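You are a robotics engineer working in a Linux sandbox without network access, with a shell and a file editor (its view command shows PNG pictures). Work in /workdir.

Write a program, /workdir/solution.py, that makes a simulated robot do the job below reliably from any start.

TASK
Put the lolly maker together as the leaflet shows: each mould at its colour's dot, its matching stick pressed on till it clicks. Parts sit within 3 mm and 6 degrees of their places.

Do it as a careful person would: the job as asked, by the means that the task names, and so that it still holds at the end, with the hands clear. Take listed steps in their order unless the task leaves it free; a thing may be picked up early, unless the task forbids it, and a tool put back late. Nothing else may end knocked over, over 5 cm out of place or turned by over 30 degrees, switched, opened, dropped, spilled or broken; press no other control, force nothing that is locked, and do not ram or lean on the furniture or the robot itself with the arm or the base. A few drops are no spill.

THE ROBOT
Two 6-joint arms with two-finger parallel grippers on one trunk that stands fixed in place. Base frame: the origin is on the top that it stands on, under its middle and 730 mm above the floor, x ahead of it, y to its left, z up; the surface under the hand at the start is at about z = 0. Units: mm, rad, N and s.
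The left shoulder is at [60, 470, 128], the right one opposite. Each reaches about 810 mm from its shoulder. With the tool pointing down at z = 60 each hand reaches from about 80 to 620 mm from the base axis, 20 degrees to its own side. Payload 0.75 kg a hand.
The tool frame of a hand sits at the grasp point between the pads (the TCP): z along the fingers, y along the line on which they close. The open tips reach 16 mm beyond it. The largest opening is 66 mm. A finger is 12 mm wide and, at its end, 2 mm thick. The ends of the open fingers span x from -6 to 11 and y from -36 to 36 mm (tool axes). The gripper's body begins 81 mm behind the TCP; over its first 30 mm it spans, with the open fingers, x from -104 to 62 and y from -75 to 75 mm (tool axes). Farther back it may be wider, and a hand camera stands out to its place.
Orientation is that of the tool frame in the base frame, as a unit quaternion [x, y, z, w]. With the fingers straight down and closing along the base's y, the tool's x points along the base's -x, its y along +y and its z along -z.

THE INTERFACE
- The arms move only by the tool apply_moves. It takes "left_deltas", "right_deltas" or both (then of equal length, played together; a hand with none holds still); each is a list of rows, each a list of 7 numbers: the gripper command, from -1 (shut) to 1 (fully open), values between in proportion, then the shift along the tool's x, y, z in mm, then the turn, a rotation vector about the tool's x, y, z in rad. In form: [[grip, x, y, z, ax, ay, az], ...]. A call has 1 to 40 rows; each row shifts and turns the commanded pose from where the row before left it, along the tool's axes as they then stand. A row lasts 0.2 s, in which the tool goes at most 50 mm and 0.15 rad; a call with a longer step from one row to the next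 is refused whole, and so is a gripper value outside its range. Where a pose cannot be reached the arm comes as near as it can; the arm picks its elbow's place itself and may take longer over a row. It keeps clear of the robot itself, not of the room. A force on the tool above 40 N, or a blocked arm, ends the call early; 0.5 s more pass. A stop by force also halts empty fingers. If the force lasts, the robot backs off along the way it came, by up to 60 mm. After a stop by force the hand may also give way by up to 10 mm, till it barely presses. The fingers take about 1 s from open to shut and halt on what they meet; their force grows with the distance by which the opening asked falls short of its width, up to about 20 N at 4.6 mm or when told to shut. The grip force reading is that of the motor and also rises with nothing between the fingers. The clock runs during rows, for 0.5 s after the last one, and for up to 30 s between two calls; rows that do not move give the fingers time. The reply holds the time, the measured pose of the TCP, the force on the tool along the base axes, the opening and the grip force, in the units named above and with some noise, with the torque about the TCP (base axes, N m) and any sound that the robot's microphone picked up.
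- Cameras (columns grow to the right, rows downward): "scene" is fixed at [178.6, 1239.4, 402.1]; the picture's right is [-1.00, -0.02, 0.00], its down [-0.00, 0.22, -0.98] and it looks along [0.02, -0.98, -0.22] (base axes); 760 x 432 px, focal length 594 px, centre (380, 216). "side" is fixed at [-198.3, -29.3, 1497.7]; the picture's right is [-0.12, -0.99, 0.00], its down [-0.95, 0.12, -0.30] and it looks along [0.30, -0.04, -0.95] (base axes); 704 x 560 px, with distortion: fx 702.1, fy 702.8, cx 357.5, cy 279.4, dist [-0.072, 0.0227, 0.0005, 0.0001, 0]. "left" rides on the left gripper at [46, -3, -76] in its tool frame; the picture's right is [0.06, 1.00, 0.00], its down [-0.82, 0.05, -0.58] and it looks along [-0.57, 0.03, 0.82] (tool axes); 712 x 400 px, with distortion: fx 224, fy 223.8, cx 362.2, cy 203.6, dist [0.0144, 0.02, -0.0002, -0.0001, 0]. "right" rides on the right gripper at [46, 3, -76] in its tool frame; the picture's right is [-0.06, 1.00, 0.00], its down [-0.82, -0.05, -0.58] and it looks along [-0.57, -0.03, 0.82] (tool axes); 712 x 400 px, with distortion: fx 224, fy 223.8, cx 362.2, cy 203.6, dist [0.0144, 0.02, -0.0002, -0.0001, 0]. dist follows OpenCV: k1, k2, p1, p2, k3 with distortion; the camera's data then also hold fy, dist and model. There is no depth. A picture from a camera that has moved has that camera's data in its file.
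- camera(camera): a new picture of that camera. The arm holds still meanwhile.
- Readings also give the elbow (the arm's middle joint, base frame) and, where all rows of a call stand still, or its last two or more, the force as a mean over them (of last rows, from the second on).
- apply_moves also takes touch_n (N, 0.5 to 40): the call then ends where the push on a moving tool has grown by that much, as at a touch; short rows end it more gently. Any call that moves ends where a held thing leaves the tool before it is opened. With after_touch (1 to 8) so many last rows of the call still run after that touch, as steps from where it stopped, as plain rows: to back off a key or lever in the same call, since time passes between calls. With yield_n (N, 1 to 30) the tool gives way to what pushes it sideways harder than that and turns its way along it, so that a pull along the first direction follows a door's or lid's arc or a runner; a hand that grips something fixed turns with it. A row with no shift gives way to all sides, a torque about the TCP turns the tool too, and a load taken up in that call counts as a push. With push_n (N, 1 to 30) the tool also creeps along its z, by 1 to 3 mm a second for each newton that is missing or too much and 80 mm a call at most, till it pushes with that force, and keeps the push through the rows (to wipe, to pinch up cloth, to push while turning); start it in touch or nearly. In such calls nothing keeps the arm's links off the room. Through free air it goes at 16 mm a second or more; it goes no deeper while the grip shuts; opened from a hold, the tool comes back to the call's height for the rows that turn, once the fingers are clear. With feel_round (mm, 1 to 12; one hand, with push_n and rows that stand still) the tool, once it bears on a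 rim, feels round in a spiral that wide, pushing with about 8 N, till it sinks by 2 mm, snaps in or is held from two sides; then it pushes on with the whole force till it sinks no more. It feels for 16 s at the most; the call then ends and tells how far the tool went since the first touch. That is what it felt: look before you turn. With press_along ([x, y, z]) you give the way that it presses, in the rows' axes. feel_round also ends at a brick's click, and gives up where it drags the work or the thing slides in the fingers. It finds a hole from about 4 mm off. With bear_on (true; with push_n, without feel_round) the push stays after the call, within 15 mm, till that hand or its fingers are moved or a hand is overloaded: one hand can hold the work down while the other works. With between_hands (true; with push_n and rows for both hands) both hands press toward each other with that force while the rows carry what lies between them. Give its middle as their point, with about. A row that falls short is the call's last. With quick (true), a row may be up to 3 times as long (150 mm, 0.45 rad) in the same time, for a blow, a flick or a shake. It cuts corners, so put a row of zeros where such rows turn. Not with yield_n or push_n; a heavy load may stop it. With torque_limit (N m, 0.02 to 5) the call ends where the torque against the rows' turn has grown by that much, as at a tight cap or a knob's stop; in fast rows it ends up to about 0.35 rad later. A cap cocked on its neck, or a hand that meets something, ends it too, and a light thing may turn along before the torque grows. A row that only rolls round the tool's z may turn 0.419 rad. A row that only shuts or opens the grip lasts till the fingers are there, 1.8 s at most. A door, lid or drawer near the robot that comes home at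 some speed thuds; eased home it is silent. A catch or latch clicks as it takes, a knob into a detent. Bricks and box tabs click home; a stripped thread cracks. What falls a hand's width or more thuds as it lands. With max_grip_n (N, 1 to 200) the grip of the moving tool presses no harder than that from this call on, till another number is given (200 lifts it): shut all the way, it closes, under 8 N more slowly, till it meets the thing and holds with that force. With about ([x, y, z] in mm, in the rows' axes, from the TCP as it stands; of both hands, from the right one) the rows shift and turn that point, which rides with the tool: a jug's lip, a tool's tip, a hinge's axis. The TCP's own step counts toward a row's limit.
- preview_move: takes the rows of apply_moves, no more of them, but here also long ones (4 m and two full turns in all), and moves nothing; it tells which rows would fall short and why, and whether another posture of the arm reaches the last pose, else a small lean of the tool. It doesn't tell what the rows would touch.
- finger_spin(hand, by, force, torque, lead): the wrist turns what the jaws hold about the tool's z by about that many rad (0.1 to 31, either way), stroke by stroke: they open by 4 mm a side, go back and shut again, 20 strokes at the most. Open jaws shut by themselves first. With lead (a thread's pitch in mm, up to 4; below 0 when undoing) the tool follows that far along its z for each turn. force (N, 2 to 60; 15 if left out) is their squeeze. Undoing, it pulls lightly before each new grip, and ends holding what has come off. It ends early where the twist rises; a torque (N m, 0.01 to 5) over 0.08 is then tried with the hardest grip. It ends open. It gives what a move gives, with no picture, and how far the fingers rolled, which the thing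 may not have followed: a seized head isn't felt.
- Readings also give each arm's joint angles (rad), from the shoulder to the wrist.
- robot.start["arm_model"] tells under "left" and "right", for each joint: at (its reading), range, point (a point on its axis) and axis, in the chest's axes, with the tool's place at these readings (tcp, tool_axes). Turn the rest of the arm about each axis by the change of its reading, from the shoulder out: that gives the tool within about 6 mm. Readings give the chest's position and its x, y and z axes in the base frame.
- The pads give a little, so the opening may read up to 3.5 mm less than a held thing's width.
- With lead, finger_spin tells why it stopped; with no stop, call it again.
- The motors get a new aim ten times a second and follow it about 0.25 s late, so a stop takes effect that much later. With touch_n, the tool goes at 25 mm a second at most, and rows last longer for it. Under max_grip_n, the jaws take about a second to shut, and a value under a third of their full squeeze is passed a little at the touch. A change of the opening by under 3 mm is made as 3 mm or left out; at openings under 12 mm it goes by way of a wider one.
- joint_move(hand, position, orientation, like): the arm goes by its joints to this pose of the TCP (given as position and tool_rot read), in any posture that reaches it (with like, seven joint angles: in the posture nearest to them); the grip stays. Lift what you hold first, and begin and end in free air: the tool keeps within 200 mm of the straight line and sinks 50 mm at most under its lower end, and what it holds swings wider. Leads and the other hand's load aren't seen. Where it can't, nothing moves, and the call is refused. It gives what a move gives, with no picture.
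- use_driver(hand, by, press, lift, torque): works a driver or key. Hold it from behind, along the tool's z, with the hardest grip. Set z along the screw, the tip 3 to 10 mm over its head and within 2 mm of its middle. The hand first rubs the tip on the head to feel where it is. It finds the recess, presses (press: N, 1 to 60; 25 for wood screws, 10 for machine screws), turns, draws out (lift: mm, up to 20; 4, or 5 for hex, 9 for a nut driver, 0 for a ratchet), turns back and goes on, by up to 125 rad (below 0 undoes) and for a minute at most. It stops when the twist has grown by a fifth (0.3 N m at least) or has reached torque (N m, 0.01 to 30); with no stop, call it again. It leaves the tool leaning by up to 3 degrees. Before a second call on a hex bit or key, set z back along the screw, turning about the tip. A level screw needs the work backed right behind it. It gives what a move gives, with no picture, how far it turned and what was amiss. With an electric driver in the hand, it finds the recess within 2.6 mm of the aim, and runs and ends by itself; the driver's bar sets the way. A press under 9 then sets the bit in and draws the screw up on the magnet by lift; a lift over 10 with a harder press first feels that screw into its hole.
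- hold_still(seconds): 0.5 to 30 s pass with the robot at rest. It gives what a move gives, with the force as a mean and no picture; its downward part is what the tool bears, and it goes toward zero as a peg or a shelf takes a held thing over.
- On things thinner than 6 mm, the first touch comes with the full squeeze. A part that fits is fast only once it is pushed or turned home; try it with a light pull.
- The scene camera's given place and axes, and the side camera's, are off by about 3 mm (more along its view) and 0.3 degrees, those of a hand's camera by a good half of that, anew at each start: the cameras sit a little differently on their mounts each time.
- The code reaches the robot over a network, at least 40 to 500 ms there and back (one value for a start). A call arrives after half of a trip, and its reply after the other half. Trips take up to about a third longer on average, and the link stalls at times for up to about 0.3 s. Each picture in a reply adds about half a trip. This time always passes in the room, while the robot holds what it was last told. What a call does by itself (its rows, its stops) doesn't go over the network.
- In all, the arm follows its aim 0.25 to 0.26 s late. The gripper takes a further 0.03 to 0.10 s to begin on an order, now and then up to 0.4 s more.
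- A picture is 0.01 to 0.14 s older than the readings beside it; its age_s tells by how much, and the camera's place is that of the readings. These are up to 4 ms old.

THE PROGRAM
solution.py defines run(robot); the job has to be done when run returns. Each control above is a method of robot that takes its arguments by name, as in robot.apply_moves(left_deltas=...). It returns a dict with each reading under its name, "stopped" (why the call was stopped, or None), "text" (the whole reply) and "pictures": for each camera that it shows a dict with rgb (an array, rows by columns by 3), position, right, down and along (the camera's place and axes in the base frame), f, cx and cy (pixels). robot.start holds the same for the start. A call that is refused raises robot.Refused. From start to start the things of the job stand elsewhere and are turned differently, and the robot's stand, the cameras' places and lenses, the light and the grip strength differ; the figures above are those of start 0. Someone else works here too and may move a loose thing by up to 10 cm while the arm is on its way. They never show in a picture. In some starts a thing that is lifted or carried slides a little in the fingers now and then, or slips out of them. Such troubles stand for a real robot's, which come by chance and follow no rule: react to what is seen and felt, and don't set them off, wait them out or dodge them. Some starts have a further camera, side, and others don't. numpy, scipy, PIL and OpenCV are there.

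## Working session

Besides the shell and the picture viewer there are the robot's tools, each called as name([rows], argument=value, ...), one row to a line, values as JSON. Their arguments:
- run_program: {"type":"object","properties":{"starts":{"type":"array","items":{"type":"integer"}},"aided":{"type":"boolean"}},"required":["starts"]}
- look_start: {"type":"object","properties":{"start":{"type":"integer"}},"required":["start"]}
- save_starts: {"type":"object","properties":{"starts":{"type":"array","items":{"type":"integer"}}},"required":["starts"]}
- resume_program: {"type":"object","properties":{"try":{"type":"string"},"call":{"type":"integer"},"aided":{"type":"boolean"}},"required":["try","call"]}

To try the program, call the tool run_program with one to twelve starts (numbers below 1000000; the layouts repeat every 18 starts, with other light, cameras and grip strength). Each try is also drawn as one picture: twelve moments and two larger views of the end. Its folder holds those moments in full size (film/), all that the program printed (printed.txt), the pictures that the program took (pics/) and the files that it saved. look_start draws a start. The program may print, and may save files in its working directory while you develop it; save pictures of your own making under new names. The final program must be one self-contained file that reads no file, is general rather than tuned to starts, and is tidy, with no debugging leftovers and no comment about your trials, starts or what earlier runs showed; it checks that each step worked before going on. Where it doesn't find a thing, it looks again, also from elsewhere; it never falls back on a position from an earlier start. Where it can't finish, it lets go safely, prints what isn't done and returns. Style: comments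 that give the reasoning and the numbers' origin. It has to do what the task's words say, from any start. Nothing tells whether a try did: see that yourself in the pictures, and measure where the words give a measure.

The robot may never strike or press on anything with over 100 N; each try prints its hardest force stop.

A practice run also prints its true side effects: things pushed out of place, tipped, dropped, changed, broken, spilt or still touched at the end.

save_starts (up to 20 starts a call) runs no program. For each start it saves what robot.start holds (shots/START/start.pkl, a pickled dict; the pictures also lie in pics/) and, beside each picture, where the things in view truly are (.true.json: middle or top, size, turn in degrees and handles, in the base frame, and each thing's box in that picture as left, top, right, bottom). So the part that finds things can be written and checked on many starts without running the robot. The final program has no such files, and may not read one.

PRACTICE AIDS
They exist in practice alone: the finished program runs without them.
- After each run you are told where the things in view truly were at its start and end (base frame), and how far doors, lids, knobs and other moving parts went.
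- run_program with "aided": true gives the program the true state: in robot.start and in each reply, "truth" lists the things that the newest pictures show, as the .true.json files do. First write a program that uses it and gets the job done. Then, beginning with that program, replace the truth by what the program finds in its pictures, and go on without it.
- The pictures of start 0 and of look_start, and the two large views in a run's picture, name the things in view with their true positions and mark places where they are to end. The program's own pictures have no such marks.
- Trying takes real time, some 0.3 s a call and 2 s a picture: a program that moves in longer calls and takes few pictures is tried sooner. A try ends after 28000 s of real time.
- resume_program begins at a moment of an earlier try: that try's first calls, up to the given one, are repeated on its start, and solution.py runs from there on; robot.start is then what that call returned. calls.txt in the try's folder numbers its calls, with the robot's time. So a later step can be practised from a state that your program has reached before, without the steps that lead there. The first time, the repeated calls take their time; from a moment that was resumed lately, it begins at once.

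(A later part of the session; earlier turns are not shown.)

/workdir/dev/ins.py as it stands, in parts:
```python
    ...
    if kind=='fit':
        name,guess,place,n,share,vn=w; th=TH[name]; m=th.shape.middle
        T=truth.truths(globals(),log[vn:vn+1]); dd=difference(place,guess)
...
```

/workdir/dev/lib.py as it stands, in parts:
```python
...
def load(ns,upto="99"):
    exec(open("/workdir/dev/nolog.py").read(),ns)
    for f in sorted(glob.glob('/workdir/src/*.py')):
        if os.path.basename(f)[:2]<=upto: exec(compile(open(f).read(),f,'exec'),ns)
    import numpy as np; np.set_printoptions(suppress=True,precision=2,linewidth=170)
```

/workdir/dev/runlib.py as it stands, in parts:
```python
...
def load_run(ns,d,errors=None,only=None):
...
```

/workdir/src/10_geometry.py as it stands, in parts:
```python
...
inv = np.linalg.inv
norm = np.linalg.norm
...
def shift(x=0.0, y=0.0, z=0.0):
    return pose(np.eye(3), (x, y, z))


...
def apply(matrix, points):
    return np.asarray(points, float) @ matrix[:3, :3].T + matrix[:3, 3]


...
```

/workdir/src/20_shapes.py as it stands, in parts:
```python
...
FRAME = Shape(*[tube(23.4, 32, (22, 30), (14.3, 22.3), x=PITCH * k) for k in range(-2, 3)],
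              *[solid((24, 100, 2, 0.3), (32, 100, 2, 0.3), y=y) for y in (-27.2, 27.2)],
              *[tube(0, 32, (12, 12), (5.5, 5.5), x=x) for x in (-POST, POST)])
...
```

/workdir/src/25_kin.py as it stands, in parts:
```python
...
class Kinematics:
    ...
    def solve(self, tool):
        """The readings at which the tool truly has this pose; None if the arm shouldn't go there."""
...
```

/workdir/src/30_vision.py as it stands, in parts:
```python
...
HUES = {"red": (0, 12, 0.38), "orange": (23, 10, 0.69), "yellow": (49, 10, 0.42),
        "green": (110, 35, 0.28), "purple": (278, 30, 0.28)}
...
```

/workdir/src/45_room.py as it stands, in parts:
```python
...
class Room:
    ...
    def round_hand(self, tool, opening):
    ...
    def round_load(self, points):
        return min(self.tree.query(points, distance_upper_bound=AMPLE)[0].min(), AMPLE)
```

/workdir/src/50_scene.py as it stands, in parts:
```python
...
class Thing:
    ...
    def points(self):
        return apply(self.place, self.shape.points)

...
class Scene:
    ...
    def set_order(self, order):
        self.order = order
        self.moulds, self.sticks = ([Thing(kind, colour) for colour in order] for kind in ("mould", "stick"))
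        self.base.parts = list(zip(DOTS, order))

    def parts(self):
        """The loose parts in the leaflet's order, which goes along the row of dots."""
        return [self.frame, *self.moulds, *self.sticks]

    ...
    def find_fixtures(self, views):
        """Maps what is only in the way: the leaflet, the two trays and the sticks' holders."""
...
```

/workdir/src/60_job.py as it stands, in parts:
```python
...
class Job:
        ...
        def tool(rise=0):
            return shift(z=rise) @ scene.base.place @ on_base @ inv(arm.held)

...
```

```bash
cd /workdir && python3 dev/sum.py 013 | cut -c1-600; python3 dev/ins.py runs/013_start3 370 412 m
```

```text
013_start0 1059  f:Lx0@
   !103 the frame isn't where it was expected
   f:Lx0@
   !168 there is no clear way
   f:Lx15@>Rx0 rm:Lx0 om:Ly15 ym:Ly30 gm:Ly30 pm:Lx0@>Ry0 rs:Rby135@>Ly70(retry556)(retry567)(retry579)(retry591)
   !592 the red stick doesn't go down to its place
   rm:Ly60 rs:Ly70
   !693 the red stick isn't where it was expected
   missing['red stick'] missing['red mould'] rm:Ly60 rs:Rx0(retry944)[NO 36N,-2](retry982)[NO 29N,-1](retry1021)[NO 32N,-1](retry1058)
   !1059 the red stick doesn't go down to its place
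   
   => worst 549.2/114 ['red mould 64.1/0', 'red stick 64.1/0', 'orange stick 549.2/114'] [(965, 'snap')] 
013_start1 1073  f:Lx0@>Rx0 rm:Lx0
   !190 the pose is out of reach
   rm:Ry0 om:Ly15<4.5,4.2> ym:Ly30 gm:Lx0@>Ry0 pm:Lx0@>Ry0 rs:Rby120@>Ly70(retry501)(retry514)
   !517 the base isn't where it was
   missing['red mould'] missing['frame']
   !697 the arm didn't get where it was sent
   missing['frame'] missing['frame', 'orange mould'] missing['frame']
   !886 the frame isn't in sight
   missing['frame'] missing['frame'] missing['frame', 'orange mould']
   !1073 the frame isn't in sight
   
   => worst 545.2/123 ['red mould 233.5/89', 'red stick 203.3/92', 'orange stick 545.2/109']  
013_start2 1023  cal18[0.8 0.9 1.5] f:Lx0@>Rx0 rm:Lx0 om:Ly15(retry207) ym:Ly30 gm:Ly30 pm:Lx0@>Ry0 rs:Rx0[NO 33N,-2](retry410)[NO 30N,-1](retry445)[NO 24N,-0](retry481)[NO 31N,-1](retry516)
   !517 the red stick doesn't go down to its place
  
   !522 stopped in row 10 (right hand): the force on the tool passed its limit at 60 N (the readings are from after the stop); the commanded pose is now the measured one
   missing['red stick'] missing['red stick'] missing['red stick'] rm:Ry0
   !713 the red mould isn't where it was expected
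   missing['red stick']
   !828 the arm didn't get where it was sent
   missing['red stick'] missing['red stick'] missing['red stick'] rm:Ry0
   !1023 the red mould isn't where it was expected
   
   => worst 551.4/118 ['red mould 450.4/4', 'red stick 450.5/4', 'orange stick 551.4/118'] [(393, 'snap')] 
013_start3 1010 
   !33 there is no clear way
   f:Lx0 rm:Lx0 om:Ly0 ym:Ly0 gm:Ly15 pm:Ly30 rs:Rby135@>Ly77(retry385)(retry397)(retry408)>Lx0[NO 37N,-0](retry458)[NO 36N,0](retry483)[NO 37N,0](retry507)[NO 39N,0](retry536)
   !537 the red stick doesn't go down to its place
   rs:Lx15[NO 36N,0](retry634)
   !660 stopped in row 2 (left hand): the force on the tool passed its limit at 40 N (the readings are from after the stop); the commanded pose is now the measured one
   missing['red mould'] missing['red mould']
   !823 the arm didn't get where it was sent
   missing['red mould'] missing['red mould'] missing['red mould']
   !1010 the red mould isn't in sight
   
   => worst 531.4/126 ['orange stick 531.4/110', 'yellow stick 297.3/112', 'green stick 206.5/126'] [(444, 'snap')] 
013_start4 813  f:Lx0@>Rx0 rm:Lx0 om:Ly15 ym:Ly30 gm:Ly30 pm:Lx0@>Ry0 rs:Rby120@>Ly63(retry398)
   !403 the base isn't where it was
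   rm:Ly60
   !475 stopped in row 8 (left hand): the held thing left the tool; the commanded pose is now the measured one
   rm:Ly45 rs:Ly45
   !568 the red stick isn't where it was expected
   missing['red mould', 'red stick'] missing['frame', 'red mould']
   !743 the arm didn't get where it was sent
   missing['frame', 'red mould', 'red stick']
   !813 the arm didn't get where it was sent
   
   => worst 485.6/124 ['red stick 20.0/4', 'orange stick 485.6/110', 'yellow stick 283.1/124']  
013_start5 1174  f:Lx0@>Rx0 rm:Lx0 om:Ly15<4.2,2.0> ym:Ry30 gm:Ly30 pm:Lx0@>Ry0 rs:Rby135@>Ly70(retry426)
   !430 the base isn't where it was
   rm:Ly45 rs:Ly45
   !531 the arm didn't get where it was sent
   missing['red mould', 'red stick'] missing['red mould'] rm:Ly30(retry748)(retry755)(retry762)(retry769)
   !770 the red mould doesn't go down to its place
   rm:Ry30 rs:Rx0[NO 30N,-1](retry907)[NO 31N,0](retry934)[NO 26N,-1](retry961)[NO 34N,1](retry988)
   !989 the red stick doesn't go down to its place
   rs:Rx15[NO 31N,1](retry1088)[NO 23N,0](retry1115)[NO 32N,-0](retry1141)[NO 23N,-0](retry1173)
   !1174 the red stick doesn't go down to its place
   
   => worst 490.6/125 ['red mould 7.2/1', 'red stick 7.2/1', 'orange stick 490.6/110'] [(892, 'snap')] 
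370 settle 0 [[-0.2, -0.2, -0.1]]
370   l rows3 [420.7  26.   22.2] F[ 0. -0.  3.] o22.6 g33.0  
371   l rows13 [421.   27.6 102.7] F[ -1.   1. -10.] o22.6 g33.2  
372 fit red stick n173 sh0.95 moved 1.7/1.5 z98.8 -0.1,0.2,-0.1 ax1.3 ro1.4
373   l rows29 [282.1  97.1 228.4] F[12. -9. -2.] o22.6 g32.8  
374 fit red stick n174 sh0.95 moved 0.3/0.7 z208.6 -0.6,-1.2,1.6 ax0.7 ro0.4
374 fit base n0 sh0.00 moved 0.0/0.0 z0.0 0.3,0.0,0.0 ax0.0 ro0.1
374 fit red mould n0 sh0.00 moved 0.0/0.0 z16.9 -0.3,-1.0,0.9 ax0.7 ro1.6
374 fit orange mould n0 sh0.00 moved 0.0/0.0 z15.1 -0.0,-1.3,-0.9 ax3.8 ro1.6
374 fit yellow mould n0 sh0.00 moved 0.0/0.0 z16.0 -0.4,1.5,0.0 ax3.0 ro1.2
374 fit green mould n0 sh0.00 moved 0.0/0.0 z16.9 -0.8,-0.6,0.9 ax2.8 ro1.8
374 fit purple mould n0 sh0.00 moved 0.0/0.0 z15.7 -0.2,0.0,-0.3 ax0.2 ro3.1
375   l rows8 [280.7  97.6 186.8] F[ 3. -2.  6.] o22.6 g33.0  
376 settle 0 [[0.5, 0.6, 0.7]]
376 fit red stick n172 sh0.94 moved 0.0/0.2 z166.1 0.0,-1.6,1.1 ax0.1 ro0.5
376 fit base n0 sh0.00 moved 0.0/0.0 z0.0 0.3,0.0,0.0 ax0.0 ro0.1
376 fit red mould n0 sh0.00 moved 0.0/0.0 z16.9 -0.3,-1.0,0.9 ax0.7 ro1.6
376 fit orange mould n0 sh0.00 moved 0.0/0.0 z15.1 -0.0,-1.3,-0.9 ax3.8 ro1.6
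376 fit yellow mould n16 sh0.81 moved 1.7/0.7 z17.1 -0.4,0.2,1.1 ax3.6 ro1.4
376 fit green mould n24 sh0.33 moved 0.9/0.3 z16.9 0.1,-0.8,0.9 ax2.7 ro1.9
376 fit purple mould n5 sh0.80 moved 0.5/0.3 z16.1 -0.0,-0.1,0.1 ax0.5 ro3.1
377   l rows1 [280.5  96.7 183.4] F[ 2. -3.  7.] o22.6 g33.1  
378 settle 0 [[0.4, -0.3, 0.3]]
378   l rows1 [280.6  96.8 179.1] F[ 0. -2.  6.] o22.6 g33.1  
379   l rows1 [281.1  96.  172.1] F[ 2. -3.  6.] o22.6 g32.7  
380   l rows1 [280.1  97.3 165.8] F[ 2. -3.  7.] o22.6 g33.2  
381   l rows2 [281.7  96.8 156.5] F[ 3. -2.  6.] o22.6 g32.1  
382   l rows1 [281.1  97.  152.7] F[ 3. -1.  7.] o22.5 g33.3  
383   l rows1 [281.2  96.7 147.5] F[ 3. -1. 12.] o22.5 g32.9  
384   l rows1 [280.6  96.4 139.5] F[ 4. -2. 11.] o22.5 g33.2  
385 retry 
385   l rows13 [277.5  97.9 178.2] F[ -2.   2. -10.] o22.5 g33.0  
386   l rows2 [278.5  97.3 183.3] F[ -2.   1. -10.] o22.5 g33.2  
387   l rows1 [279.4  97.  187.2] F[-5.  0. -7.] o22.5 g33.0  
388 settle 1 [[-0.9, 0.1, 1.0]]
388 fit red stick n172 sh0.64 moved 0.3/0.8 z166.8 0.1,-1.5,0.8 ax0.4 ro0.4
388 fit base n0 sh0.00 moved 0.0/0.0 z0.0 0.3,0.0,0.0 ax0.0 ro0.1
388 fit red mould n0 sh0.00 moved 0.0/0.0 z16.9 -0.3,-1.0,-48.1 ax1.9 ro3.5
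388 fit orange mould n0 sh0.00 moved 0.0/0.0 z15.1 -0.0,-2.2,-0.9 ax2.0 ro1.6
388 fit yellow mould n13 sh0.00 moved 0.0/0.0 z16.0 -0.4,0.5,0.0 ax2.0 ro1.2
388 fit green mould n12 sh0.00 moved 0.0/0.0 z16.9 0.2,-1.6,0.9 ax2.8 ro1.8
388 fit purple mould n5 sh0.00 moved 0.0/0.0 z15.7 -0.2,0.0,-0.3 ax0.2 ro3.1
389   l rows3 [280.7  96.5 182.1] F[-7.  6. -0.] o22.5 g33.2  
390 settle 0 [[0.1, -0.5, -1.1]]
390   l rows2 [280.6  96.4 177.4] F[ 4. -0.  6.] o22.5 g33.0  
391   l rows2 [280.9  97.2 173.8] F[ 2. -2.  6.] o22.5 g33.3  
392   l rows1 [280.5  97.2 164.6] F[ 1. -3.  6.] o22.5 g32.9  
393   l rows2 [282.4  96.4 157.4] F[ 2. -1.  6.] o22.5 g33.2  
394   l rows1 [280.8  97.2 150.2] F[ 2. -2.  6.] o22.5 g33.3  
395   l rows1 [280.8  96.5 142.4] F[ 1. -1.  5.] o22.5 g32.6  
396   l rows1 [280.9  96.  139.5] F[ 4. -1.  9.] o22.5 g33.4  
397 retry 
397   l rows13 [277.3  96.4 181.6] F[ -1.   0. -10.] o22.5 g33.5  
398   l rows2 [279.3  97.4 185.3] F[ -1.   1. -11.] o22.5 g33.1  
399 settle 0 [[-1.0, 0.5, -1.1]]
399 fit red stick n174 sh0.61 moved 0.2/0.2 z164.3 -0.4,-1.3,1.3 ax1.3 ro1.0
399 fit base n0 sh0.00 moved 0.0/0.0 z0.0 0.3,0.0,0.0 ax0.0 ro0.1
399 fit red mould n0 sh0.00 moved 0.0/0.0 z16.9 -0.3,-3.0,-45.1 ax1.9 ro3.5
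399 fit orange mould n0 sh0.00 moved 0.0/0.0 z15.1 -0.0,-2.2,-0.9 ax2.0 ro1.6
399 fit yellow mould n15 sh0.00 moved 0.0/0.0 z16.0 -0.4,0.5,0.0 ax2.0 ro1.2
399 fit green mould n9 sh0.00 moved 0.0/0.0 z16.9 0.2,-1.6,0.9 ax2.8 ro1.8
399 fit purple mould n3 sh0.00 moved 0.0/0.0 z15.7 -0.2,0.0,-0.3 ax0.2 ro3.1
400   l rows2 [280.7  95.8 183.8] F[-10.   8.   0.] o22.5 g33.0  
401 settle 0 [[0.5, -1.0, 0.6]]
401   l rows2 [281.3  96.6 179.4] F[ 3. -3.  4.] o22.5 g33.4  
402   l rows2 [281.1  97.  172.7] F[ 3. -0.  6.] o22.5 g33.0  
403   l rows1 [280.3  96.8 165.7] F[ 3. -2.  6.] o22.5 g32.6  
404   l rows1 [279.4  97.6 157. ] F[ 2. -3.  6.] o22.5 g32.9  
405   l rows2 [280.8  96.4 149.2] F[1. 0. 5.] o22.5 g32.9  
406   l rows1 [280.   95.5 143.4] F[ 2. -3.  6.] o22.5 g32.8  
407   l rows1 [280.6  96.1 139.3] F[ 2. -2.  8.] o22.5 g33.2  
408 retry 
408   l rows13 [279.4  96.5 184. ] F[ -2.   1. -10.] o22.5 g32.9  
409   l rows1 [281.   96.9 185.7] F[ -1.   0. -10.] o22.5 g33.1  
410 settle 0 [[0.6, 0.1, -0.5]]
410 fit red stick n173 sh0.63 moved 0.1/0.1 z164.7 -0.1,-1.1,1.7 ax0.9 ro0.3
410 fit base n0 sh0.00 moved 0.0/0.0 z0.0 0.3,0.0,0.0 ax0.0 ro0.1
410 fit red mould n0 sh0.00 moved 0.0/0.0 z16.9 -0.3,-2.0,-46.1 ax1.0 ro3.5
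410 fit orange mould n0 sh0.00 moved 0.0/0.0 z15.1 -0.0,-2.2,-0.9 ax2.0 ro1.6
410 fit yellow mould n14 sh0.00 moved 0.0/0.0 z16.0 -0.4,0.5,0.0 ax2.0 ro1.2
410 fit green mould n10 sh0.00 moved 0.0/0.0 z16.9 0.2,-1.6,0.9 ax2.8 ro1.8
410 fit purple mould n4 sh0.00 moved 0.0/0.0 z15.7 -0.2,0.0,-0.3 ax0.2 ro3.1
411   l rows2 [282.   97.5 185.6] F[11. -7. -5.] o22.5 g33.3  
412   l rows2 [280.3  95.9 182.1] F[ 2. -0.  5.] o22.5 g32.7  
413 settle 1 [[0.0, -0.7, -1.2]]
```

```bash
cd /workdir && python3 dev/ins.py runs/013_start2 372 400 m | grep -v "mould n0\|base n0"; python3 dev/ins.py runs/013_start3 412 448 m | grep -v "mould n0\|base n0"
```

```text
372   r rows12 [ 284.9 -458.3  178.4] F[ 2.  0. -8.] o10.4 g24.1  
373 fit red stick n64 sh0.98 moved 0.4/0.9 z156.8 0.6,-1.4,-1.2 ax0.3 ro0.7
374   r rows18 [270.7 -12.2 229.4] F[-10. -23. -11.] o10.4 g23.6  
375 fit red stick n50 sh1.00 moved 0.1/0.2 z207.6 1.5,-1.5,-1.4 ax0.3 ro0.3
375 fit base n80 sh1.00 moved 0.4/0.1 z-0.2 0.4,-1.4,-0.2 ax0.0 ro0.1
376   r rows9 [270.4 -11.6 186.4] F[10. 24.  6.] o10.4 g23.8  
377 settle 0 [[-1.3, 0.3, 0.0]]
377 fit red stick n48 sh1.00 moved 0.1/0.1 z164.5 1.3,-1.1,-1.5 ax0.3 ro0.3
377 fit base n95 sh1.00 moved 0.4/0.0 z-0.5 0.3,-1.6,-0.5 ax0.0 ro0.1
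378   r rows1 [271.8 -13.3 184.9] F[ 8. 21.  6.] o10.4 g23.7  
379 settle 0 [[0.3, -1.1, 1.7]]
379   r rows3 [271.9 -12.1 179.1] F[1. 2. 6.] o10.4 g23.1  
380   r rows2 [272.1 -11.7 172.8] F[2. 3. 6.] o10.4 g23.5  
381   r rows1 [271.8 -12.4 166. ] F[1. 4. 6.] o10.4 g24.2  
382   r rows3 [272.9 -12.4 160.7] F[10. 23.  5.] o10.4 g23.6  
383   r rows1 [271.9 -12.2 155.5] F[ 9. 22.  5.] o10.4 g24.3  
384   r rows1 [271.3 -12.5 152.6] F[ 9. 20.  6.] o10.4 g24.1  
385   r rows3 [272.2 -11.6 147.1] F[2. 3. 9.] o10.4 g24.3  
386   r rows1 [271.8 -12.3 138.1] F[ -4. -13.   2.] o10.4 g24.1  
387   r rows1 [272.1 -11.8 134.5] F[ 2.  3. 12.] o10.4 g23.6  
388   r rows1 [271.8 -12.4 127.3] F[ -6. -14.   3.] o10.4 g23.5  
389 settle 1 [[0.2, -0.4, -1.8]]
389   r rows2 [271.9 -12.2 125.2] F[ 2.  6. 12.] o10.4 g23.8  
390   r rows1 [272.2 -11.5 124.9] F[ 2.  5. 12.] o10.4 g23.7  
391   r rows1 [271.9 -12.2 121.6] F[ 3.  6. 12.] o10.4 g23.7  
392   r rows1 [272.  -11.9 120.7] F[ 3.  7. 12.] o10.4 g23.8  
393   r rows1 [271.9 -12.1 119.2] F[ 3.  6. 10.] o10.4 g24.4  ['snap']
394   r rows1 [271.9 -12.2 118.6] F[ 2.  6. 13.] o10.4 g24.1  
395   r rows1 [271.8 -12.3 118.2] F[ 6. 13. 19.] o10.4 g24.3  
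396   r rows1 [271.9 -12.2 118. ] F[ 6. 12. 20.] o10.4 g24.3  
397   r rows1 [271.9 -12.1 118.4] F[ 6. 13. 19.] o10.4 g23.9  
398   r rows1 [272.1 -11.7 118.4] F[ 6. 12. 20.] o10.4 g24.0  
399   r rows1 [272.9 -10.9 118.1] F[ 5. 11. 23.] o10.4 g23.8  
400   r rows2 [272.3 -11.1 117.5] F[ 2.  3. 18.] o10.4 g24.0  
412   l rows2 [280.3  95.9 182.1] F[ 2. -0.  5.] o22.5 g32.7  
413 settle 1 [[0.0, -0.7, -1.2]]
413   l rows2 [279.1  96.3 179.7] F[ 2. -3.  6.] o22.5 g33.1  
414   l rows1 [278.7  96.6 172.3] F[ 1. -4.  6.] o22.5 g33.3  
415   l rows1 [281.6  96.  164. ] F[ 2. -3.  7.] o22.5 g33.1  
416   l rows1 [281.7  96.7 157.4] F[ 2. -3.  8.] o22.5 g33.2  
417   l rows2 [281.2  96.8 151.1] F[ 3. -2.  6.] o22.5 g33.2  
418   l rows1 [280.5  96.8 141.8] F[ 3. -2.  6.] o22.5 g33.2  
419   l rows2 [280.6  96.7 138.2] F[ 2. -3.  8.] o22.5 g32.8  
420   l rows3 [280.3  96.6 138.5] F[-1. -2.  1.] o35.5 g0.1  
421   l rows10 [282.9 168.8 156. ] F[10. -7. -5.] o35.5 g0.1  
422 LEG red stick Lx0 3.3 True
422   l rows30 [284.2  87.9 205.7] F[-1.  3.  3.] o23.5 g0.1  
423 fit red stick n43 sh0.98 moved 6.3/2.2 z111.7 2.6,0.6,-4.3 ax1.5 ro3.2
424   l rows7 [284.7  88.9 157.3] F[ 3. -4.  6.] o23.5 g0.1  
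425   l rows3 [283.3  88.  161.3] F[ 1. -3. -6.] o23.5 g0.0  
426 settle 1 [[-1.1, 0.9, -0.4]]
426 fit red stick n53 sh0.94 moved 6.0/1.7 z117.3 0.4,-0.0,1.3 ax0.9 ro1.7
427   l rows2 [281.8  86.6 159.9] F[ 10. -17.   3.] o23.5 g0.0  
428   l rows2 [282.6  87.2 154.6] F[ 11. -18.   4.] o23.5 g0.0  
429   l rows3 [282.9  87.5 147.3] F[ 2. -4.  7.] o23.5 g0.1  
430   l rows2 [283.3  86.8 141.6] F[ 3. -3.  7.] o23.5 g0.1  
431   l rows1 [282.   85.5 140.1] F[ 2. -4.  7.] o23.5 g0.0  
432   l rows1 [282.8  86.9 138.6] F[ 2. -3.  6.] o23.5 g0.1  
433 settle 1 [[0.2, -0.0, -0.7]]
433   l rows3 [282.6  87.2 138. ] F[ 1. -5.  7.] o10.4 g33.0  
434 fit red stick n41 sh0.95 moved 0.5/0.8 z117.3 0.5,0.0,1.3 ax0.2 ro0.3
434 fit base n118 sh1.00 moved 0.2/0.0 z0.2 0.2,-0.0,0.2 ax0.0 ro0.1
435   l rows1 [282.5  85.6 133.6] F[-0.  3.  9.] o10.3 g33.1  
436   l rows1 [282.6  85.4 130.5] F[-2.  4.  9.] o10.3 g33.2  
437 settle 1 [[-0.1, -0.1, 0.8]]
437 fit red stick n39 sh0.92 moved 0.2/0.7 z109.9 0.2,-0.4,0.9 ax1.2 ro0.6
437 fit base n121 sh1.00 moved 0.3/0.0 z0.4 0.0,-0.2,0.4 ax0.0 ro0.1
438   l rows1 [283.2  84.6 127.6] F[ 2. -3. 13.] o10.3 g33.3  
439 settle 0 [[0.5, -0.7, 0.6]]
439   l rows2 [283.1  84.7 127.5] F[  8. -18.   4.] o10.3 g32.8  
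440 settle 0 [[0.5, -0.7, -1.5]]
440   l rows1 [283.5  84.8 127.5] F[  9. -16.   5.] o10.3 g33.1  
441   l rows1 [283.2  85.3 127.5] F[  8. -15.   6.] o10.3 g33.0  
442   l rows2 [283.7  85.3 124. ] F[ 1. -3. 12.] o10.3 g33.1  
443   l rows1 [283.2  85.3 121.2] F[ 3. -5. 12.] o10.3 g33.0  
444   l rows1 [283.1  84.7 119.8] F[ 3. -5. 13.] o10.3 g33.1  ['snap']
445   l rows1 [283.1  84.7 119.8] F[ 3. -4. 14.] o10.3 g32.3  
446   l rows1 [283.3  84.4 119.8] F[ 2. -4. 16.] o10.3 g32.5  
447   l rows1 [282.6  83.7 118.7] F[  8. -11.  21.] o10.3 g33.3  
448   l rows1 [282.8  83.4 118.8] F[  6. -10.  23.] o10.3 g32.8  
```

```bash
cd /workdir && cat > dev/w1.py <<'EOF'
import sys,pickle,numpy as np
np.set_printoptions(precision=2,suppress=True,linewidth=170)
for d,i in [('013_start1',697),('013_start2',828),('013_start3',823),('013_start4',743),('013_start4',813),('013_start5',531)]:
    log=pickle.load(open(f'runs/{d}/calls.pkl','rb'))
    print(d,i)
    for j in range(i-3,i):
        n,kw,r=log[j]
        s='left' if 'left_deltas' in kw or kw.get('camera')=='left' or kw.get('hand')=='left' else 'right'
        if n=='camera': continue
        print('  ',j,n,s,len(kw.get(s+'_deltas',[])),np.array(r[s+'_joint angles']),r[s+'_position'],r['text'][:230].split('time')[0].replace('\n',' | '))
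EOF
python3 dev/w1.py
```

```text
013_start1 697
   694 apply_moves left 12 [ 1.88 -0.43  0.    2.03 -0.52  1.54 -2.02] [84.0, 221.2, 244.3] 
   696 apply_moves left 32 [ 1.41 -1.2   0.    2.24 -0.12  1.64 -1.17] [98.0, 385.0, 267.2] 
013_start2 828
   825 apply_moves left 15 [-0.66 -0.17  0.    1.92  0.27  1.36  0.03] [338.7, 619.2, 190.5] 
   827 apply_moves left 9 [-1.23 -0.9   0.    2.17  0.24  1.76  0.34] [140.4, 557.4, 256.8] 
013_start3 823
   820 apply_moves right 10 [-0.05 -0.83  0.    2.12 -0.23  1.65  2.27] [202.6, -523.0, 266.5] 
   822 apply_moves right 28 [-1.62 -0.5   0.    1.92  0.07  1.82 -2.34] [64.2, -655.2, 265.9] 
013_start4 743
   741 apply_moves left 40 [-0.39 -1.24  0.    2.29  0.56  1.98  0.2 ] [102.4, 381.1, 256.0] 
   742 apply_moves left 7 [-0.91 -1.24  0.    2.22  0.65  2.21  0.65] [109.7, 375.5, 276.9] 
013_start4 813
   811 apply_moves right 40 [ 1.26 -1.02  0.    2.13 -0.01  1.89 -1.75] [84.1, -402.7, 272.2] 
   812 apply_moves right 9 [ 1.07 -1.12  0.    2.13 -0.05  1.91 -2.94] [93.8, -426.2, 277.4] 
013_start5 531
   528 apply_moves left 11 [ 0.88  0.1   0.    2.05  1.19  0.56 -1.65] [276.7, 53.1, 129.2] 
   530 apply_moves left 28 [0.68 0.55 0.   1.53 0.92 0.77 1.68] [420.3, 34.0, 66.8] 
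```

```bash
cd /workdir && python3 dev/ins.py runs/013_start5 524 531 m; python3 - <<'EOF'
import pickle,sys,numpy as np
sys.path.insert(0,'dev'); import lib,runlib; lib.load(globals(),'55')
np.set_printoptions(precision=2,suppress=True,linewidth=170)
d='runs/013_start5'
log,arms,views=runlib.load_run(globals(),d,only=[])
notes=pickle.load(open(d+'/notes.pkl','rb'))
print(log[530][2]['text'][:900])
leg=[n for n in notes if n[0]=='leg' and n[2]<=530][-1]
sv=[n for n in notes if n[0]=='survey' and n[2]<=530][-1]
print(sv[1]['red stick'])
t=sv[1]['red stick']@leg[1][5]@shift(z=-75); print(t, arms['left'].solve(t))
EOF
```

```text
524   l rows1 [279.4  -6.1  90.3] F[ 2. -0.  8.] o41.9 g30.8  
525   l rows1 [278.5  -6.2  89.6] F[0. 2. 9.] o41.9 g31.3  
526   l rows1 [278.9  -7.1  89.6] F[ 2.  3. 16.] o41.9 g30.7  
527 short -0.5 [ 2.2  3.  16.5]
527   l rows3 [278.9  -6.9  89.4] F[-2.  0. -0.] o54.8 g0.1  
528   l rows11 [276.8  54.3 131.2] F[  8. -12.  -4.] o54.8 g0.0  
529 fit red mould n75 sh0.87 moved 0.5/2.1 z15.0 -0.3,-1.4,-1.0 ax1.0 ro1.2
530 seated 2.6 1.5
530 LEG red stick Ly45 12.6 True
530   l rows28 [420.3  35.6  68.4] F[-15.  10.  -0.] o35.9 g0.0  
531 setback the arm didn't get where it was sent
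531   l rows12 [413.3  38.9 141. ] F[-3.  1. -9.] o35.9 g0.1  
time: 707.4
left_position: [420.3, 34.0, 66.8]
left_tool_rot: [0.66, -0.65, 0.257, 0.274]
left_ft_force: [-14.6, 10.4, -0.2]
left_wrist_torque: [-0.1, -0.29, 0.3]
left_opening: 35.9
left_grasp_force: 0.0
left_joint angles: [0.684, 0.545, 0.0, 1.527, 0.916, 0.768, 1.684]
left_elbow: [220.1, 340.1, 354.0]
right_position: [306.6, -479.9, 261.4]
right_tool_rot: [0.012, 1.0, 0.006, 0.006]
right_ft_force: [1.8, -0.4, -6.9]
right_wrist_torque: [0.08, -0.33, 0.05]
right_opening: 65.6
right_grasp_force: 0.1
right_joint angles: [-0.051, -0.374, 0.0, 1.836, 0.012, 1.667, -0.026]
right_elbow: [6.1, -467.0, 428.9]
left joints allow a turn about the tool's z of: [4.712, -1.222]
chest position: [-0.0, 0.0, 127.8]
chest axes: [[1.0, 0.0, 0.0], [0.0, 1.0, 0.0], [0.0, 0.0, 1.0]]
[[ -0.05  -1.    -0.01 421.5 ]
 [  0.03  -0.01   1.   -42.76]
 [ -1.     0.05   0.03  18.  ]
 [  0.     0.     0.     1.  ]]
[[  0.04  -1.    -0.03 423.98]
 [ -0.73  -0.01  -0.68  32.86]
 [  0.68   0.05  -0.73  77.71]
 [  0.     0.     0.     1.  ]] [-0.69  0.55  1.47 -0.83  0.8  -1.78]
```

```bash
cd /workdir && python3 dev/ins.py runs/013_start0 150 172 m | cut -c1-200; python3 dev/ins.py runs/013_start1 178 192 m | cut -c1-200
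```

```text
106 fit red stick n74 sh0.99 moved 0.7/0.2 z21.8 -1.2,-0.7,-0.1 ax0.4 ro0.6
106 fit green stick n36 sh1.00 moved 0.6/0.1 z21.4 -1.2,-0.2,-0.5 ax0.7 ro1.8
108 fit yellow mould n78 sh1.00 moved 0.8/0.4 z4.4 -1.1,0.1,-0.6 ax0.1 ro0.7
108 fit red stick n53 sh0.96 moved 0.2/0.2 z21.7 -0.6,-0.4,-0.2 ax0.5 ro0.6
108 fit green stick n96 sh0.97 moved 0.2/0.2 z21.3 -0.5,0.0,-0.6 ax0.6 ro1.8
108 fit frame n189 sh0.42 moved 1.5/1.3 z20.1 120.9,-229.3,0.0 ax66.9 ro66.9
110 fit frame n107 sh0.54 moved 1.7/1.3 z19.9 120.6,-229.8,-0.1 ax66.6 ro66.6
112 fit frame n187 sh0.41 moved 1.9/1.8 z19.9 120.4,-229.3,-0.0 ax66.5 ro66.5
114 fit yellow stick n81 sh0.99 moved 0.3/0.1 z20.2 -0.1,-0.0,-1.7 ax0.7 ro0.7
116 fit orange stick n26 sh0.85 moved 0.6/0.1 z16.3 -0.3,-0.5,-0.5 ax1.4 ro1.8
116 fit purple stick n53 sh0.96 moved 0.4/0.5 z77.3 0.5,0.6,-0.7 ax0.8 ro0.2
118 fit red stick n92 sh0.99 moved 0.3/0.2 z21.7 -0.8,-0.6,-0.2 ax0.3 ro0.4
118 fit orange stick n62 sh0.92 moved 0.6/0.4 z16.4 -0.1,-0.6,-0.5 ax1.3 ro1.9
118 fit yellow stick n37 sh1.00 moved 0.5/0.1 z20.3 -0.2,-0.5,-1.6 ax0.7 ro0.8
118 fit green stick n86 sh0.99 moved 0.2/0.1 z21.2 -0.7,-0.1,-0.7 ax0.8 ro1.8
120 fit yellow stick n51 sh0.98 moved 0.9/0.1 z20.0 -0.7,-0.3,-1.9 ax0.6 ro0.8
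120 fit green stick n72 sh1.00 moved 0.9/0.2 z21.2 -1.5,0.1,-0.7 ax0.8 ro1.8
122 fit red stick n43 sh0.95 moved 0.4/0.2 z21.7 -0.2,-0.7,-0.2 ax0.6 ro0.6
122 fit orange stick n43 sh0.77 moved 0.7/0.3 z16.2 -0.3,-0.8,-0.7 ax1.5 ro1.7
122 fit yellow stick n67 sh0.96 moved 0.7/0.1 z20.0 0.5,-0.6,-1.9 ax0.6 ro0.8
122 fit purple stick n46 sh1.00 moved 1.2/0.3 z76.9 0.3,-0.2,-1.1 ax0.9 ro0.6
124 fit red stick n85 sh0.96 moved 1.0/0.2 z21.8 0.4,-0.2,-0.1 ax0.6 ro0.5
124 fit orange stick n76 sh0.80 moved 0.6/0.1 z16.1 0.9,-0.2,-0.8 ax1.6 ro1.7
124 fit green stick n73 sh0.97 moved 1.4/0.2 z21.3 0.6,0.4,-0.6 ax0.9 ro1.8
124 fit purple stick n41 sh1.00 moved 0.3/0.1 z77.3 1.2,0.7,-0.7 ax1.1 ro0.7
126 fit orange stick n62 sh0.73 moved 0.7/0.2 z15.9 0.7,0.2,-1.0 ax1.5 ro1.7
126 fit purple stick n49 sh1.00 moved 0.3/0.2 z77.2 1.1,1.0,-0.8 ax1.3 ro0.8
128 fit yellow stick n88 sh0.99 moved 1.4/0.2 z20.7 0.9,1.1,-1.2 ax0.5 ro0.7
128 fit purple stick n57 sh0.98 moved 0.4/0.2 z77.4 1.1,1.1,-0.6 ax1.4 ro0.8
131 fit yellow mould n41 sh1.00 moved 0.6/0.3 z4.9 -1.0,0.1,-0.1 ax0.3 ro0.8
131 fit frame n160 sh0.95 moved 0.9/0.2 z4.8 -1.1,0.6,-0.2 ax0.6 ro0.5
133 fit orange mould n67 sh1.00 moved 1.3/0.4 z3.3 -1.0,1.9,-1.7 ax2.3 ro2.3
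133 fit yellow mould n45 sh1.00 moved 0.3/0.4 z5.0 -0.4,-0.4,0.0 ax0.5 ro0.9
133 fit purple mould n71 sh1.00 moved 1.3/0.3 z4.7 -1.1,-0.4,-0.3 ax0.4 ro1.3
133 fit frame n99 sh0.97 moved 0.2/0.2 z5.2 -0.5,0.4,0.2 ax0.5 ro0.6
133 fit frame n251 sh0.34 moved 0.6/1.6 z20.6 122.6,-229.9,0.7 ax66.4 ro66.3
133 fit frame n92 sh0.47 moved 1.7/0.4 z34.9 13.1,8.0,-19.7 ax179.8 ro0.2
135 fit frame n177 sh0.17 moved 1.0/0.4 z6.9 27.3,-12.1,1.8 ax2.6 ro2.6
135 fit red mould n65 sh0.98 moved 1.5/0.6 z5.7 -0.6,-0.4,0.7 ax0.4 ro0.5
135 fit yellow mould n31 sh0.97 moved 0.5/0.4 z4.8 -0.4,-0.7,-0.2 ax0.7 ro1.0
135 fit green mould n70 sh0.93 moved 1.2/0.4 z5.2 -0.9,-0.5,0.2 ax0.9 ro0.9
135 fit frame n159 sh0.42 moved 0.5/1.4 z20.1 121.8,-229.5,0.3 ax66.1 ro66.1
137 fit frame n422 sh0.14 moved 0.7/0.5 z6.5 27.8,-12.4,1.5 ax2.8 ro2.7
137 fit frame n485 sh0.95 moved 1.2/0.4 z4.1 -0.7,0.2,-0.9 ax0.7 ro0.6
137 fit frame n190 sh0.44 moved 0.3/1.6 z20.2 121.9,-229.7,0.4 ax66.1 ro66.1
137 fit frame n466 sh0.49 moved 1.0/0.6 z33.8 10.7,8.2,-20.8 ax179.2 ro0.6
139 fit frame n489 sh0.09 moved 1.6/1.0 z8.3 29.2,-12.4,3.3 ax3.2 ro2.9
139 fit frame n526 sh0.98 moved 0.5/0.3 z5.7 -0.1,0.2,0.7 ax0.3 ro0.2
139 fit frame n513 sh0.41 moved 0.6/0.2 z34.0 11.5,7.3,-20.5 ax179.3 ro0.7
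141 fit frame n276 sh0.11 moved 2.5/1.6 z7.5 30.5,-13.2,2.5 ax2.7 ro3.4
141 fit red mould n51 sh0.96 moved 0.7/0.1 z5.8 0.1,0.2,0.8 ax0.4 ro0.3
141 fit orange mould n11 sh0.00 moved 0.0/0.0 z3.7 -0.0,2.6,-1.4 ax2.5 ro2.7
141 fit green mould n48 sh1.00 moved 0.5/0.2 z6.3 -0.2,-0.3,1.3 ax1.1 ro1.1
141 fit frame n350 sh0.99 moved 0.5/0.2 z5.7 -0.1,0.6,0.7 ax0.3 ro0.3
141 fit frame n322 sh0.42 moved 0.6/0.4 z34.0 11.5,7.3,-20.6 ax179.3 ro0.6
143 fit red mould n46 sh0.96 moved 0.3/0.2 z5.4 0.8,0.5,0.4 ax0.5 ro0.2
143 fit orange mould n50 sh0.92 moved 0.2/0.2 z3.7 -0.2,2.7,-1.3 ax2.6 ro2.9
143 fit yellow mould n68 sh1.00 moved 1.2/0.5 z5.3 0.4,0.3,0.3 ax0.3 ro0.6
143 fit green mould n43 sh0.98 moved 0.7/0.3 z6.3 0.4,0.2,1.3 ax0.9 ro0.8
143 fit purple mould n46 sh1.00 moved 0.6/0.3 z4.6 -0.3,-0.6,-0.4 ax0.6 ro1.4
143 fit frame n231 sh0.94 moved 0.8/0.3 z5.8 0.0,0.9,0.8 ax0.6 ro0.6
143 fit frame n236 sh0.34 moved 3.1/1.2 z35.5 14.3,7.6,-19.1 ax179.3 ro0.7
145 fit red mould n49 sh1.00 moved 0.7/0.2 z5.3 0.7,1.1,0.3 ax0.3 ro0.0
145 fit orange mould n23 sh0.83 moved 0.9/0.6 z3.7 0.8,3.1,-1.4 ax2.8 ro2.7
145 fit green mould n45 sh1.00 moved 0.8/0.2 z6.0 -0.1,0.6,1.0 ax1.0 ro1.0
145 fit purple mould n39 sh1.00 moved 0.6/0.3 z4.5 -0.2,0.1,-0.5 ax0.3 ro1.2
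147 fit purple mould n29 sh0.97 moved 1.9/0.5 z3.9 1.0,1.3,-1.1 ax0.6 ro1.1
149 fit orange mould n61 sh0.89 moved 2.2/0.3 z3.9 1.5,1.0,-1.2 ax2.4 ro2.7
149 fit purple mould n89 sh0.98 moved 1.2/0.4 z5.0 1.3,-0.3,0.0 ax0.3 ro1.4
150   l rows4 [333.  511.2 223.3] F[-12.  -1.  -5.] o66.0 g0.1  
151 fit red mould n46 sh0.91 moved 2.0/0.3 z5.6 1.9,-1.1,0.6 ax0.5 ro0.4
151 fit green mould n88 sh0.99 moved 1.6/0.4 z6.1 1.5,-0.7,1.1 ax0.7 ro0.7
152   l rows4 [369.  509.1 225.2] F[12.  2.  6.] o66.0 g0.0  
153 fit frame n370 sh0.17 moved 0.3/0.5 z7.0 28.4,-12.5,1.9 ax2.7 ro2.7
153 fit frame n350 sh0.40 moved 1.6/0.5 z34.1 12.8,9.0,-20.5 ax179.3 ro0.7
154 again frame 1734 0.13
154 again red mould 257 0.96
154 again orange mould 212 0.88
154 again yellow mould 263 1.0
154 again green mould 294 0.98
154 again purple mould 274 0.99
154 again red stick 347 0.97
154 again orange stick 269 0.81
154 again yellow stick 324 0.98
154 again green stick 363 0.98
154 again purple stick 246 0.99
154 frames [np.float64(0.97), np.float64(0.41), np.float64(0.42)]
154 missing []
154 LEG frame Lx0 8.7 False
154   l rows10 [386.9 263.  116.9] F[-13.   8.  -1.] o66.0 g0.0  
155 fit frame n711 sh0.96 moved 1.1/0.1 z5.5 0.5,-0.4,0.5 ax0.3 ro0.2
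156   l rows8 [386.3 262.4  69.7] F[ 2. -1.  6.] o66.0 g0.1  
157   l rows1 [384.9 262.3  67.8] F[ 2. -1.  6.] o66.0 g0.0  
158   l rows1 [386.7 263.9  68.4] F[-12.   7.  -2.] o66.0 g0.1  
159 settle 2 [[0.7, -0.1, -0.1]]
159 fit frame n799 sh0.92 moved 0.8/0.3 z5.5 0.9,0.3,0.5 ax0.5 ro0.5
160   l rows2 [386.2 265.1  61.9] F[ 2. -1.  6.] o66.0 g0.0  
161   l rows2 [387.5 265.2  53.3] F[ 2. -2.  6.] o66.0 g0.1  
162   l rows2 [385.7 264.1  48. ] F[ 3. -1.  6.] o66.0 g0.1  
163   l rows2 [387.2 265.9  44.3] F[ 1. -1.  5.] o66.0 g0.1  
164   l rows2 [386.  265.3  40.3] F[-0.  0.  6.] o66.0 g0.1  
165 settle 0 [[-0.6, 0.6, -0.2]]
165   l rows3 [385.9 265.3  39.8] F[ 9. -5. 13.] o58.1 g19.9  
166   l rows12 [384.9 265.1 117.5] F[  0.  -0. -10.] o58.1 g19.6  
167 fit frame n707 sh0.74 moved 0.5/0.5 z82.6 0.5,-1.0,-0.4 ax0.3 ro0.3
168 setback there is no clear way
168   l rows10 [383.6 265.7 196.7] F[ 0. -1. -9.] o58.1 g19.7  
169   l rows3 [385.5 263.9 162.9] F[3. 1. 6.] o58.1 g20.1  
170   l rows12 [387.3 264.1  55.2] F[ 3. -1.  6.] o58.1 g19.3  
171 settle 0 [[1.3, -0.5, 0.9]]
171   l rows1 [386.8 264.5  49.5] F[ 2. -1.  5.] o58.1 g19.2  
172   l rows1 [387.  264.3  44.3] F[ 2. -2.  5.] o58.1 g19.7  
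178 settle 0 [[0.1, -0.7, -1.2]]
178   l rows3 [330.2  -7.1 137.6] F[ 17. -30.   6.] o25.9 g32.9  
179   l rows2 [331.   -6.2 129.7] F[ 17. -30.   5.] o25.9 g33.2  
180   l rows2 [331.   -6.4 124. ] F[ 18. -30.   6.] o25.9 g33.0  
181   l rows1 [331.1  -6.7 120.8] F[ 18. -30.   5.] o25.9 g33.0  
182   l rows2 [330.3  -7.5 115.2] F[ 17. -29.   5.] o25.9 g33.3  
183   l rows2 [331.   -7.2 108.7] F[ 15. -27.   3.] o25.9 g32.5  
184   l rows2 [331.9  -5.9 103.9] F[ 15. -25.   3.] o25.9 g32.9  
185   l rows2 [330.9  -6.2  93.4] F[ 17. -27.   3.] o25.9 g32.9  
186   l rows3 [330.8  -6.9  87.1] F[ 4. -5.  6.] o25.9 g33.7  
187   l rows1 [330.3  -6.5  85.4] F[ 3. -4.  6.] o25.9 g32.6  
188   l rows1 [330.3  -6.5  85.4] F[  7. -10.  13.] o25.9 g32.8  
189 short -0.3 [  7.  -10.   13.2]
189   l rows3 [331.   -6.3  84. ] F[ 3. -2.  8.] o38.9 g0.0  
190 setback the pose is out of reach
190   l rows9 [329.   -6.9 148.4] F[-16.  27.  -9.] o38.9 g0.0  
191   l rows21 [299.9 478.5 260.8] F[10. -1.  8.] o65.8 g0.1  
192   r rows16 [198.3 -91.4 224.6] F[ -8. -15.  -7.] o66.0 g0.1  
```

```bash
cd /workdir && sed -i 's/        name,guess,place,n,share,vn=w; th=TH\[name\]; m=th.shape.middle/        name,guess,place,n,share,vn=w; th=TH[name]; m=th.shape.middle\n        if vn<i-2 or n==0: continue/' dev/ins.py && cat dev/runlib.py dev/q1.py && cat > dev/w2.py <<'EOF'
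import sys,pickle,glob,numpy as np
rows=[]
for d in glob.glob('runs/01[23]*'):
    log=pickle.load(open(d+'/calls.pkl','rb'))
    for n,kw,r in log:
        if n=='apply_moves' and 'refused' not in r:
            s='left' if 'left_deltas' in kw else 'right'
            F=np.array(r[s+'_ft_force'])
            if F[2]<11: rows.append((r[s+'_joint angles'][3],np.linalg.norm(F)))
rows=np.array(rows)
for a in np.arange(0.5,1.6,0.1):
    m=(rows[:,0]>=a)&(rows[:,0]<a+.1)
    if m.any(): print(round(a,1),m.sum(),np.percentile(rows[m,1],[50,90,100]).round())
EOF
python3 dev/w2.py
```

```text
# helpers to replay a recorded run offline
import pickle,glob,cv2,numpy as np,os
def load_run(ns,d,errors=None,only=None):
    log=pickle.load(open(d+'/calls.pkl','rb'))
    start=log[0][2]
    arms={s:ns['Kinematics'](start,s) for s in('left','right')}
    if errors is None and os.path.exists(d+'/notes.pkl'):
        for n in pickle.load(open(d+'/notes.pkl','rb')):
            if n[0]=='cal': errors=n[1]
    if errors:
        for s in arms: arms[s].set_errors(errors[s].copy())
    views={}; files={s:[f for f in sorted(glob.glob(f'{d}/pics/*_{s}.png'),key=lambda f:int(os.path.basename(f).split('_')[0])) if not os.path.basename(f).startswith('000')] for s in arms}
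    op={}
    for i,(name,kw,r) in enumerate(log):
        for s in arms: op[s]=r.get(s+'_opening',op.get(s))
        if name=='camera' and kw['camera'] in arms:
            s=kw['camera']; f=files[s].pop(0)
            if only is not None and i not in only: continue
            p=dict(r['pictures'][s]); p['rgb']=cv2.imread(f)[...,::-1].copy()
            v=ns['View'](arms[s],p,op[s]); v.n=i; v.file=f; views[i]=v
    return log,arms,views
import sys,time; sys.path.insert(0,'dev'); import lib,tscene; lib.load(globals(),'55')
print({k:len(v) for k,v in GRASPS.items()})
def gname(th,g):
    t=np.degrees(np.arccos(-g.pose[2,2])); return f"{'b' if g.pose[2,3]<-10 else ''}{'x' if abs(g.pose[0,1])>.5 else 'y'}{t:.0f}"
for n in map(int,sys.argv[1:]):
    start,sc=tscene.scene_of(globals(),n); arms=[Kinematics(start,s) for s in('right','left')]
    b=sc.base.place; t0=time.time(); out=[]
    homes=[b@shift(z=36)]+[b@shift(44*(k-2),0,16) for k in range(5)]+[b@shift(44*(k-2),0,98) for k in range(5)]
    for th,home in zip([sc.frame]+sc.moulds+sc.sticks,homes):
        if th.place is None: out.append(th.name+' unseen'); th.place=home; continue
        o=[]
        for k in range(5):
            try: leg=plan(th,arms,sc,4+6*k)
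            except Setback as e: o.append('!!'+str(e)); th.place=home; break
            o.append(f"{leg.arm.side[0].upper()}{gname(th,leg.grasp)}({leg.cost:.0f})"+('' if leg.final else f'@{leg.goal[0,3]:.0f},{leg.goal[1,3]:.0f}'))
            th.place=shift(z=-leg.grasp.drop+3)@leg.goal if leg.final and leg.grasp.drop else leg.goal
            if leg.final and not leg.grasp.drop: break
        out.append(th.name[0]+th.kind[0]+':'+'>'.join(o))
    print(n,f'{time.time()-t0:.0f}s',' '.join(out),flush=True)
0.5 17 [29. 33. 33.]
0.6 77 [29. 35. 38.]
0.7 65 [28. 33. 37.]
0.8 92 [25. 31. 34.]
0.9 238 [24. 28. 31.]
1.0 325 [16. 25. 29.]
1.1 326 [10. 24. 27.]
1.2 272 [16. 20. 24.]
1.3 240 [ 9. 20. 24.]
1.4 213 [15. 19. 21.]
1.5 185 [10. 17. 21.]
```

```bash
cd /workdir && cat > dev/w3.py <<'EOF'
import pickle,sys,numpy as np
sys.path.insert(0,'dev'); import lib,runlib; lib.load(globals(),'60')
np.set_printoptions(precision=2,suppress=True,linewidth=170)
d='runs/013_start0'
log,arms,views=runlib.load_run(globals(),d,only=range(104,154))
notes=pickle.load(open(d+'/notes.pkl','rb'))
sc=Scene(); sc.set_order(tuple(HUES)); sc.find_fixtures(list(views.values()))
sv=[n for n in notes if n[0]=='survey' and n[2]<=168][-1]
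for t in [sc.base]+sc.parts(): t.place=sv[1][t.name]
leg=[n for n in notes if n[0]=='leg' and n[2]<=168][-1][1]
arm=arms['left']; q0=np.delete(log[166][2]['left_joint angles'],2)*[-1,1,1,-1,1,-1]
held=inv(leg[5]); goal=arm.solve(shift(z=60)@leg[4]@leg[5]); print(q0,goal,leg[4][:3,3])
room=sc.room(sc.frame)
for lift in (0,0.22,0.4):
  print(lift)
  for q in np.linspace(q0,goal,9):
    t=arm.tool(q-[0,lift,0,0,0,0]); p=apply(t@held,FRAME.points[::7])
    print('   ',t[:3,3].round(),round(room.round_hand(t,58)),round(room.round_load(p)),round(p[:,2].min()))
EOF
python3 dev/w3.py
```

```text
[-0.53  0.14  1.77 -0.06  1.25 -0.54] [-1.42  0.68  0.99 -0.06  1.49 -0.9 ] [120.   -60.    -0.04]
0
    [385. 265. 118.] 30 23 81
    [378. 216. 119.] 30 21 82
    [363. 167. 118.] 30 20 82
    [340. 119. 117.] 30 5 81
    [310.  74. 115.] 30 25 79
    [272.  32. 111.] 30 13 76
    [228.  -5. 107.] 30 1 71
    [178. -37. 101.] 30 25 66
    [123. -62.  95.] 23 30 60
0.22
    [378. 269. 202.] 30 30 151
    [371. 221. 207.] 30 30 156
    [356. 173. 212.] 30 30 159
    [334. 126. 215.] 30 30 161
    [305.  81. 217.] 30 30 162
    [269.  40. 218.] 30 30 162
    [226.   2. 217.] 30 30 160
    [176. -30. 215.] 30 30 158
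    [122. -55. 212.] 6 30 154
0.4
    [362. 279. 268.] 30 30 205
    [354. 234. 277.] 30 30 213
    [341. 189. 285.] 30 30 220
    [320. 144. 292.] 30 30 225
    [292. 101. 298.] 30 30 228
    [258.  61. 302.] 30 30 231
    [218.  25. 304.] 30 30 232
    [171.  -6. 305.] 30 30 231
    [120. -31. 305.] 2 30 230
```

```bash
cd /workdir && python3 dev/ins.py runs/013_start4 462 480 m | cut -c1-220; python3 - <<'EOF'
import pickle
log=pickle.load(open('/workdir/runs/013_start4/calls.pkl','rb'))
print([k for k in log[474][2].keys()])
EOF
```

```text
462   l rows4 [369.6 510.7 224.2] F[11.  1.  5.] o65.6 g0.1  
464 again red mould 126 0.0
464 again orange mould 173 0.88
464 again yellow mould 179 0.97
464 again green mould 171 0.97
464 again purple mould 145 0.96
464 again red stick 352 0.29
464 again orange stick 373 0.89
464 again yellow stick 349 0.97
464 again green stick 381 0.95
464 again purple stick 288 0.97
464 missing []
464 LEG red mould Ly60 12.0 True
464   l rows20 [417.5  -4.6  81.1] F[-13.  13.   0.] o54.7 g0.1  
465 fit red mould n103 sh0.97 moved 2.4/2.3 z12.3 -1.5,-1.2,-0.1 ax149.5 ro30.3
466   l rows8 [423.6 -30.4  45.4] F[-14.  17.  -0.] o54.7 g0.1  
467 settle 0 [[-1.1, 0.0, -0.5]]
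467 fit red mould n131 sh1.00 moved 0.5/0.3 z11.7 -1.5,-1.4,-0.6 ax149.5 ro30.3
468   l rows1 [425.8 -34.   39.1] F[-14.  17.  -1.] o54.7 g0.1  
469   l rows2 [427.7 -37.5  32.9] F[-13.  16.   1.] o54.7 g0.0  
470   l rows2 [428.5 -40.7  28.4] F[-7.  8.  2.] o54.7 g0.1  
471   l rows2 [428.8 -42.   24.4] F[-12.  14.   0.] o54.7 g0.1  
472   l rows2 [428.4 -43.1  20.2] F[-15.  17.   0.] o54.7 g0.0  
473 settle 0 [[-1.0, -0.0, -0.8]]
473   l rows3 [429.5 -44.5  21.1] F[ 2. -3.  4.] o41.9 g20.9  
474   l rows13 [429.3 -44.4  58.8] F[-5.  4. -2.] o0.0 g16.2 stopped in row 8 (left hand): the held thing left the tool; the commanded pose is now the measured one 
475 setback stopped in row 8 (left hand): the held thing left the tool; the commanded pose is now the measured one
475   l rows3 [429.9 -45.   59.7] F[ 4. -5.  2.] o55.4 g0.1  
476   l rows13 [432.5 -44.7 155.3] F[-1.  2. -9.] o55.4 g0.0  
477   l rows0 [431.8 -44.9 151.3] F[ 1. -1.  5.] o55.4 g0.0  
478   l rows21 [301.7 479.4 259.4] F[10. -1.  6.] o65.9 g0.1  
479   r rows16 [197.3 -92.5 223.4] F[-10. -14.  -9.] o65.9 g0.1  
['stopped', 'text', 'time', 'left_position', 'left_tool_rot', 'left_ft_force', 'left_wrist_torque', 'left_opening', 'left_grasp_force', 'left_joint angles', 'left_elbow', 'right_position', 'right_tool_rot', 'right_ft_force', 'right_wrist_torque', 'right_opening', 'right_grasp_force', 'right_joint angles', 'right_elbow', "left joints allow a turn about the tool's z of", 'chest position', 'chest axes', 'stopped in row 8 (left hand)', 'truth', 'pictures']
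```

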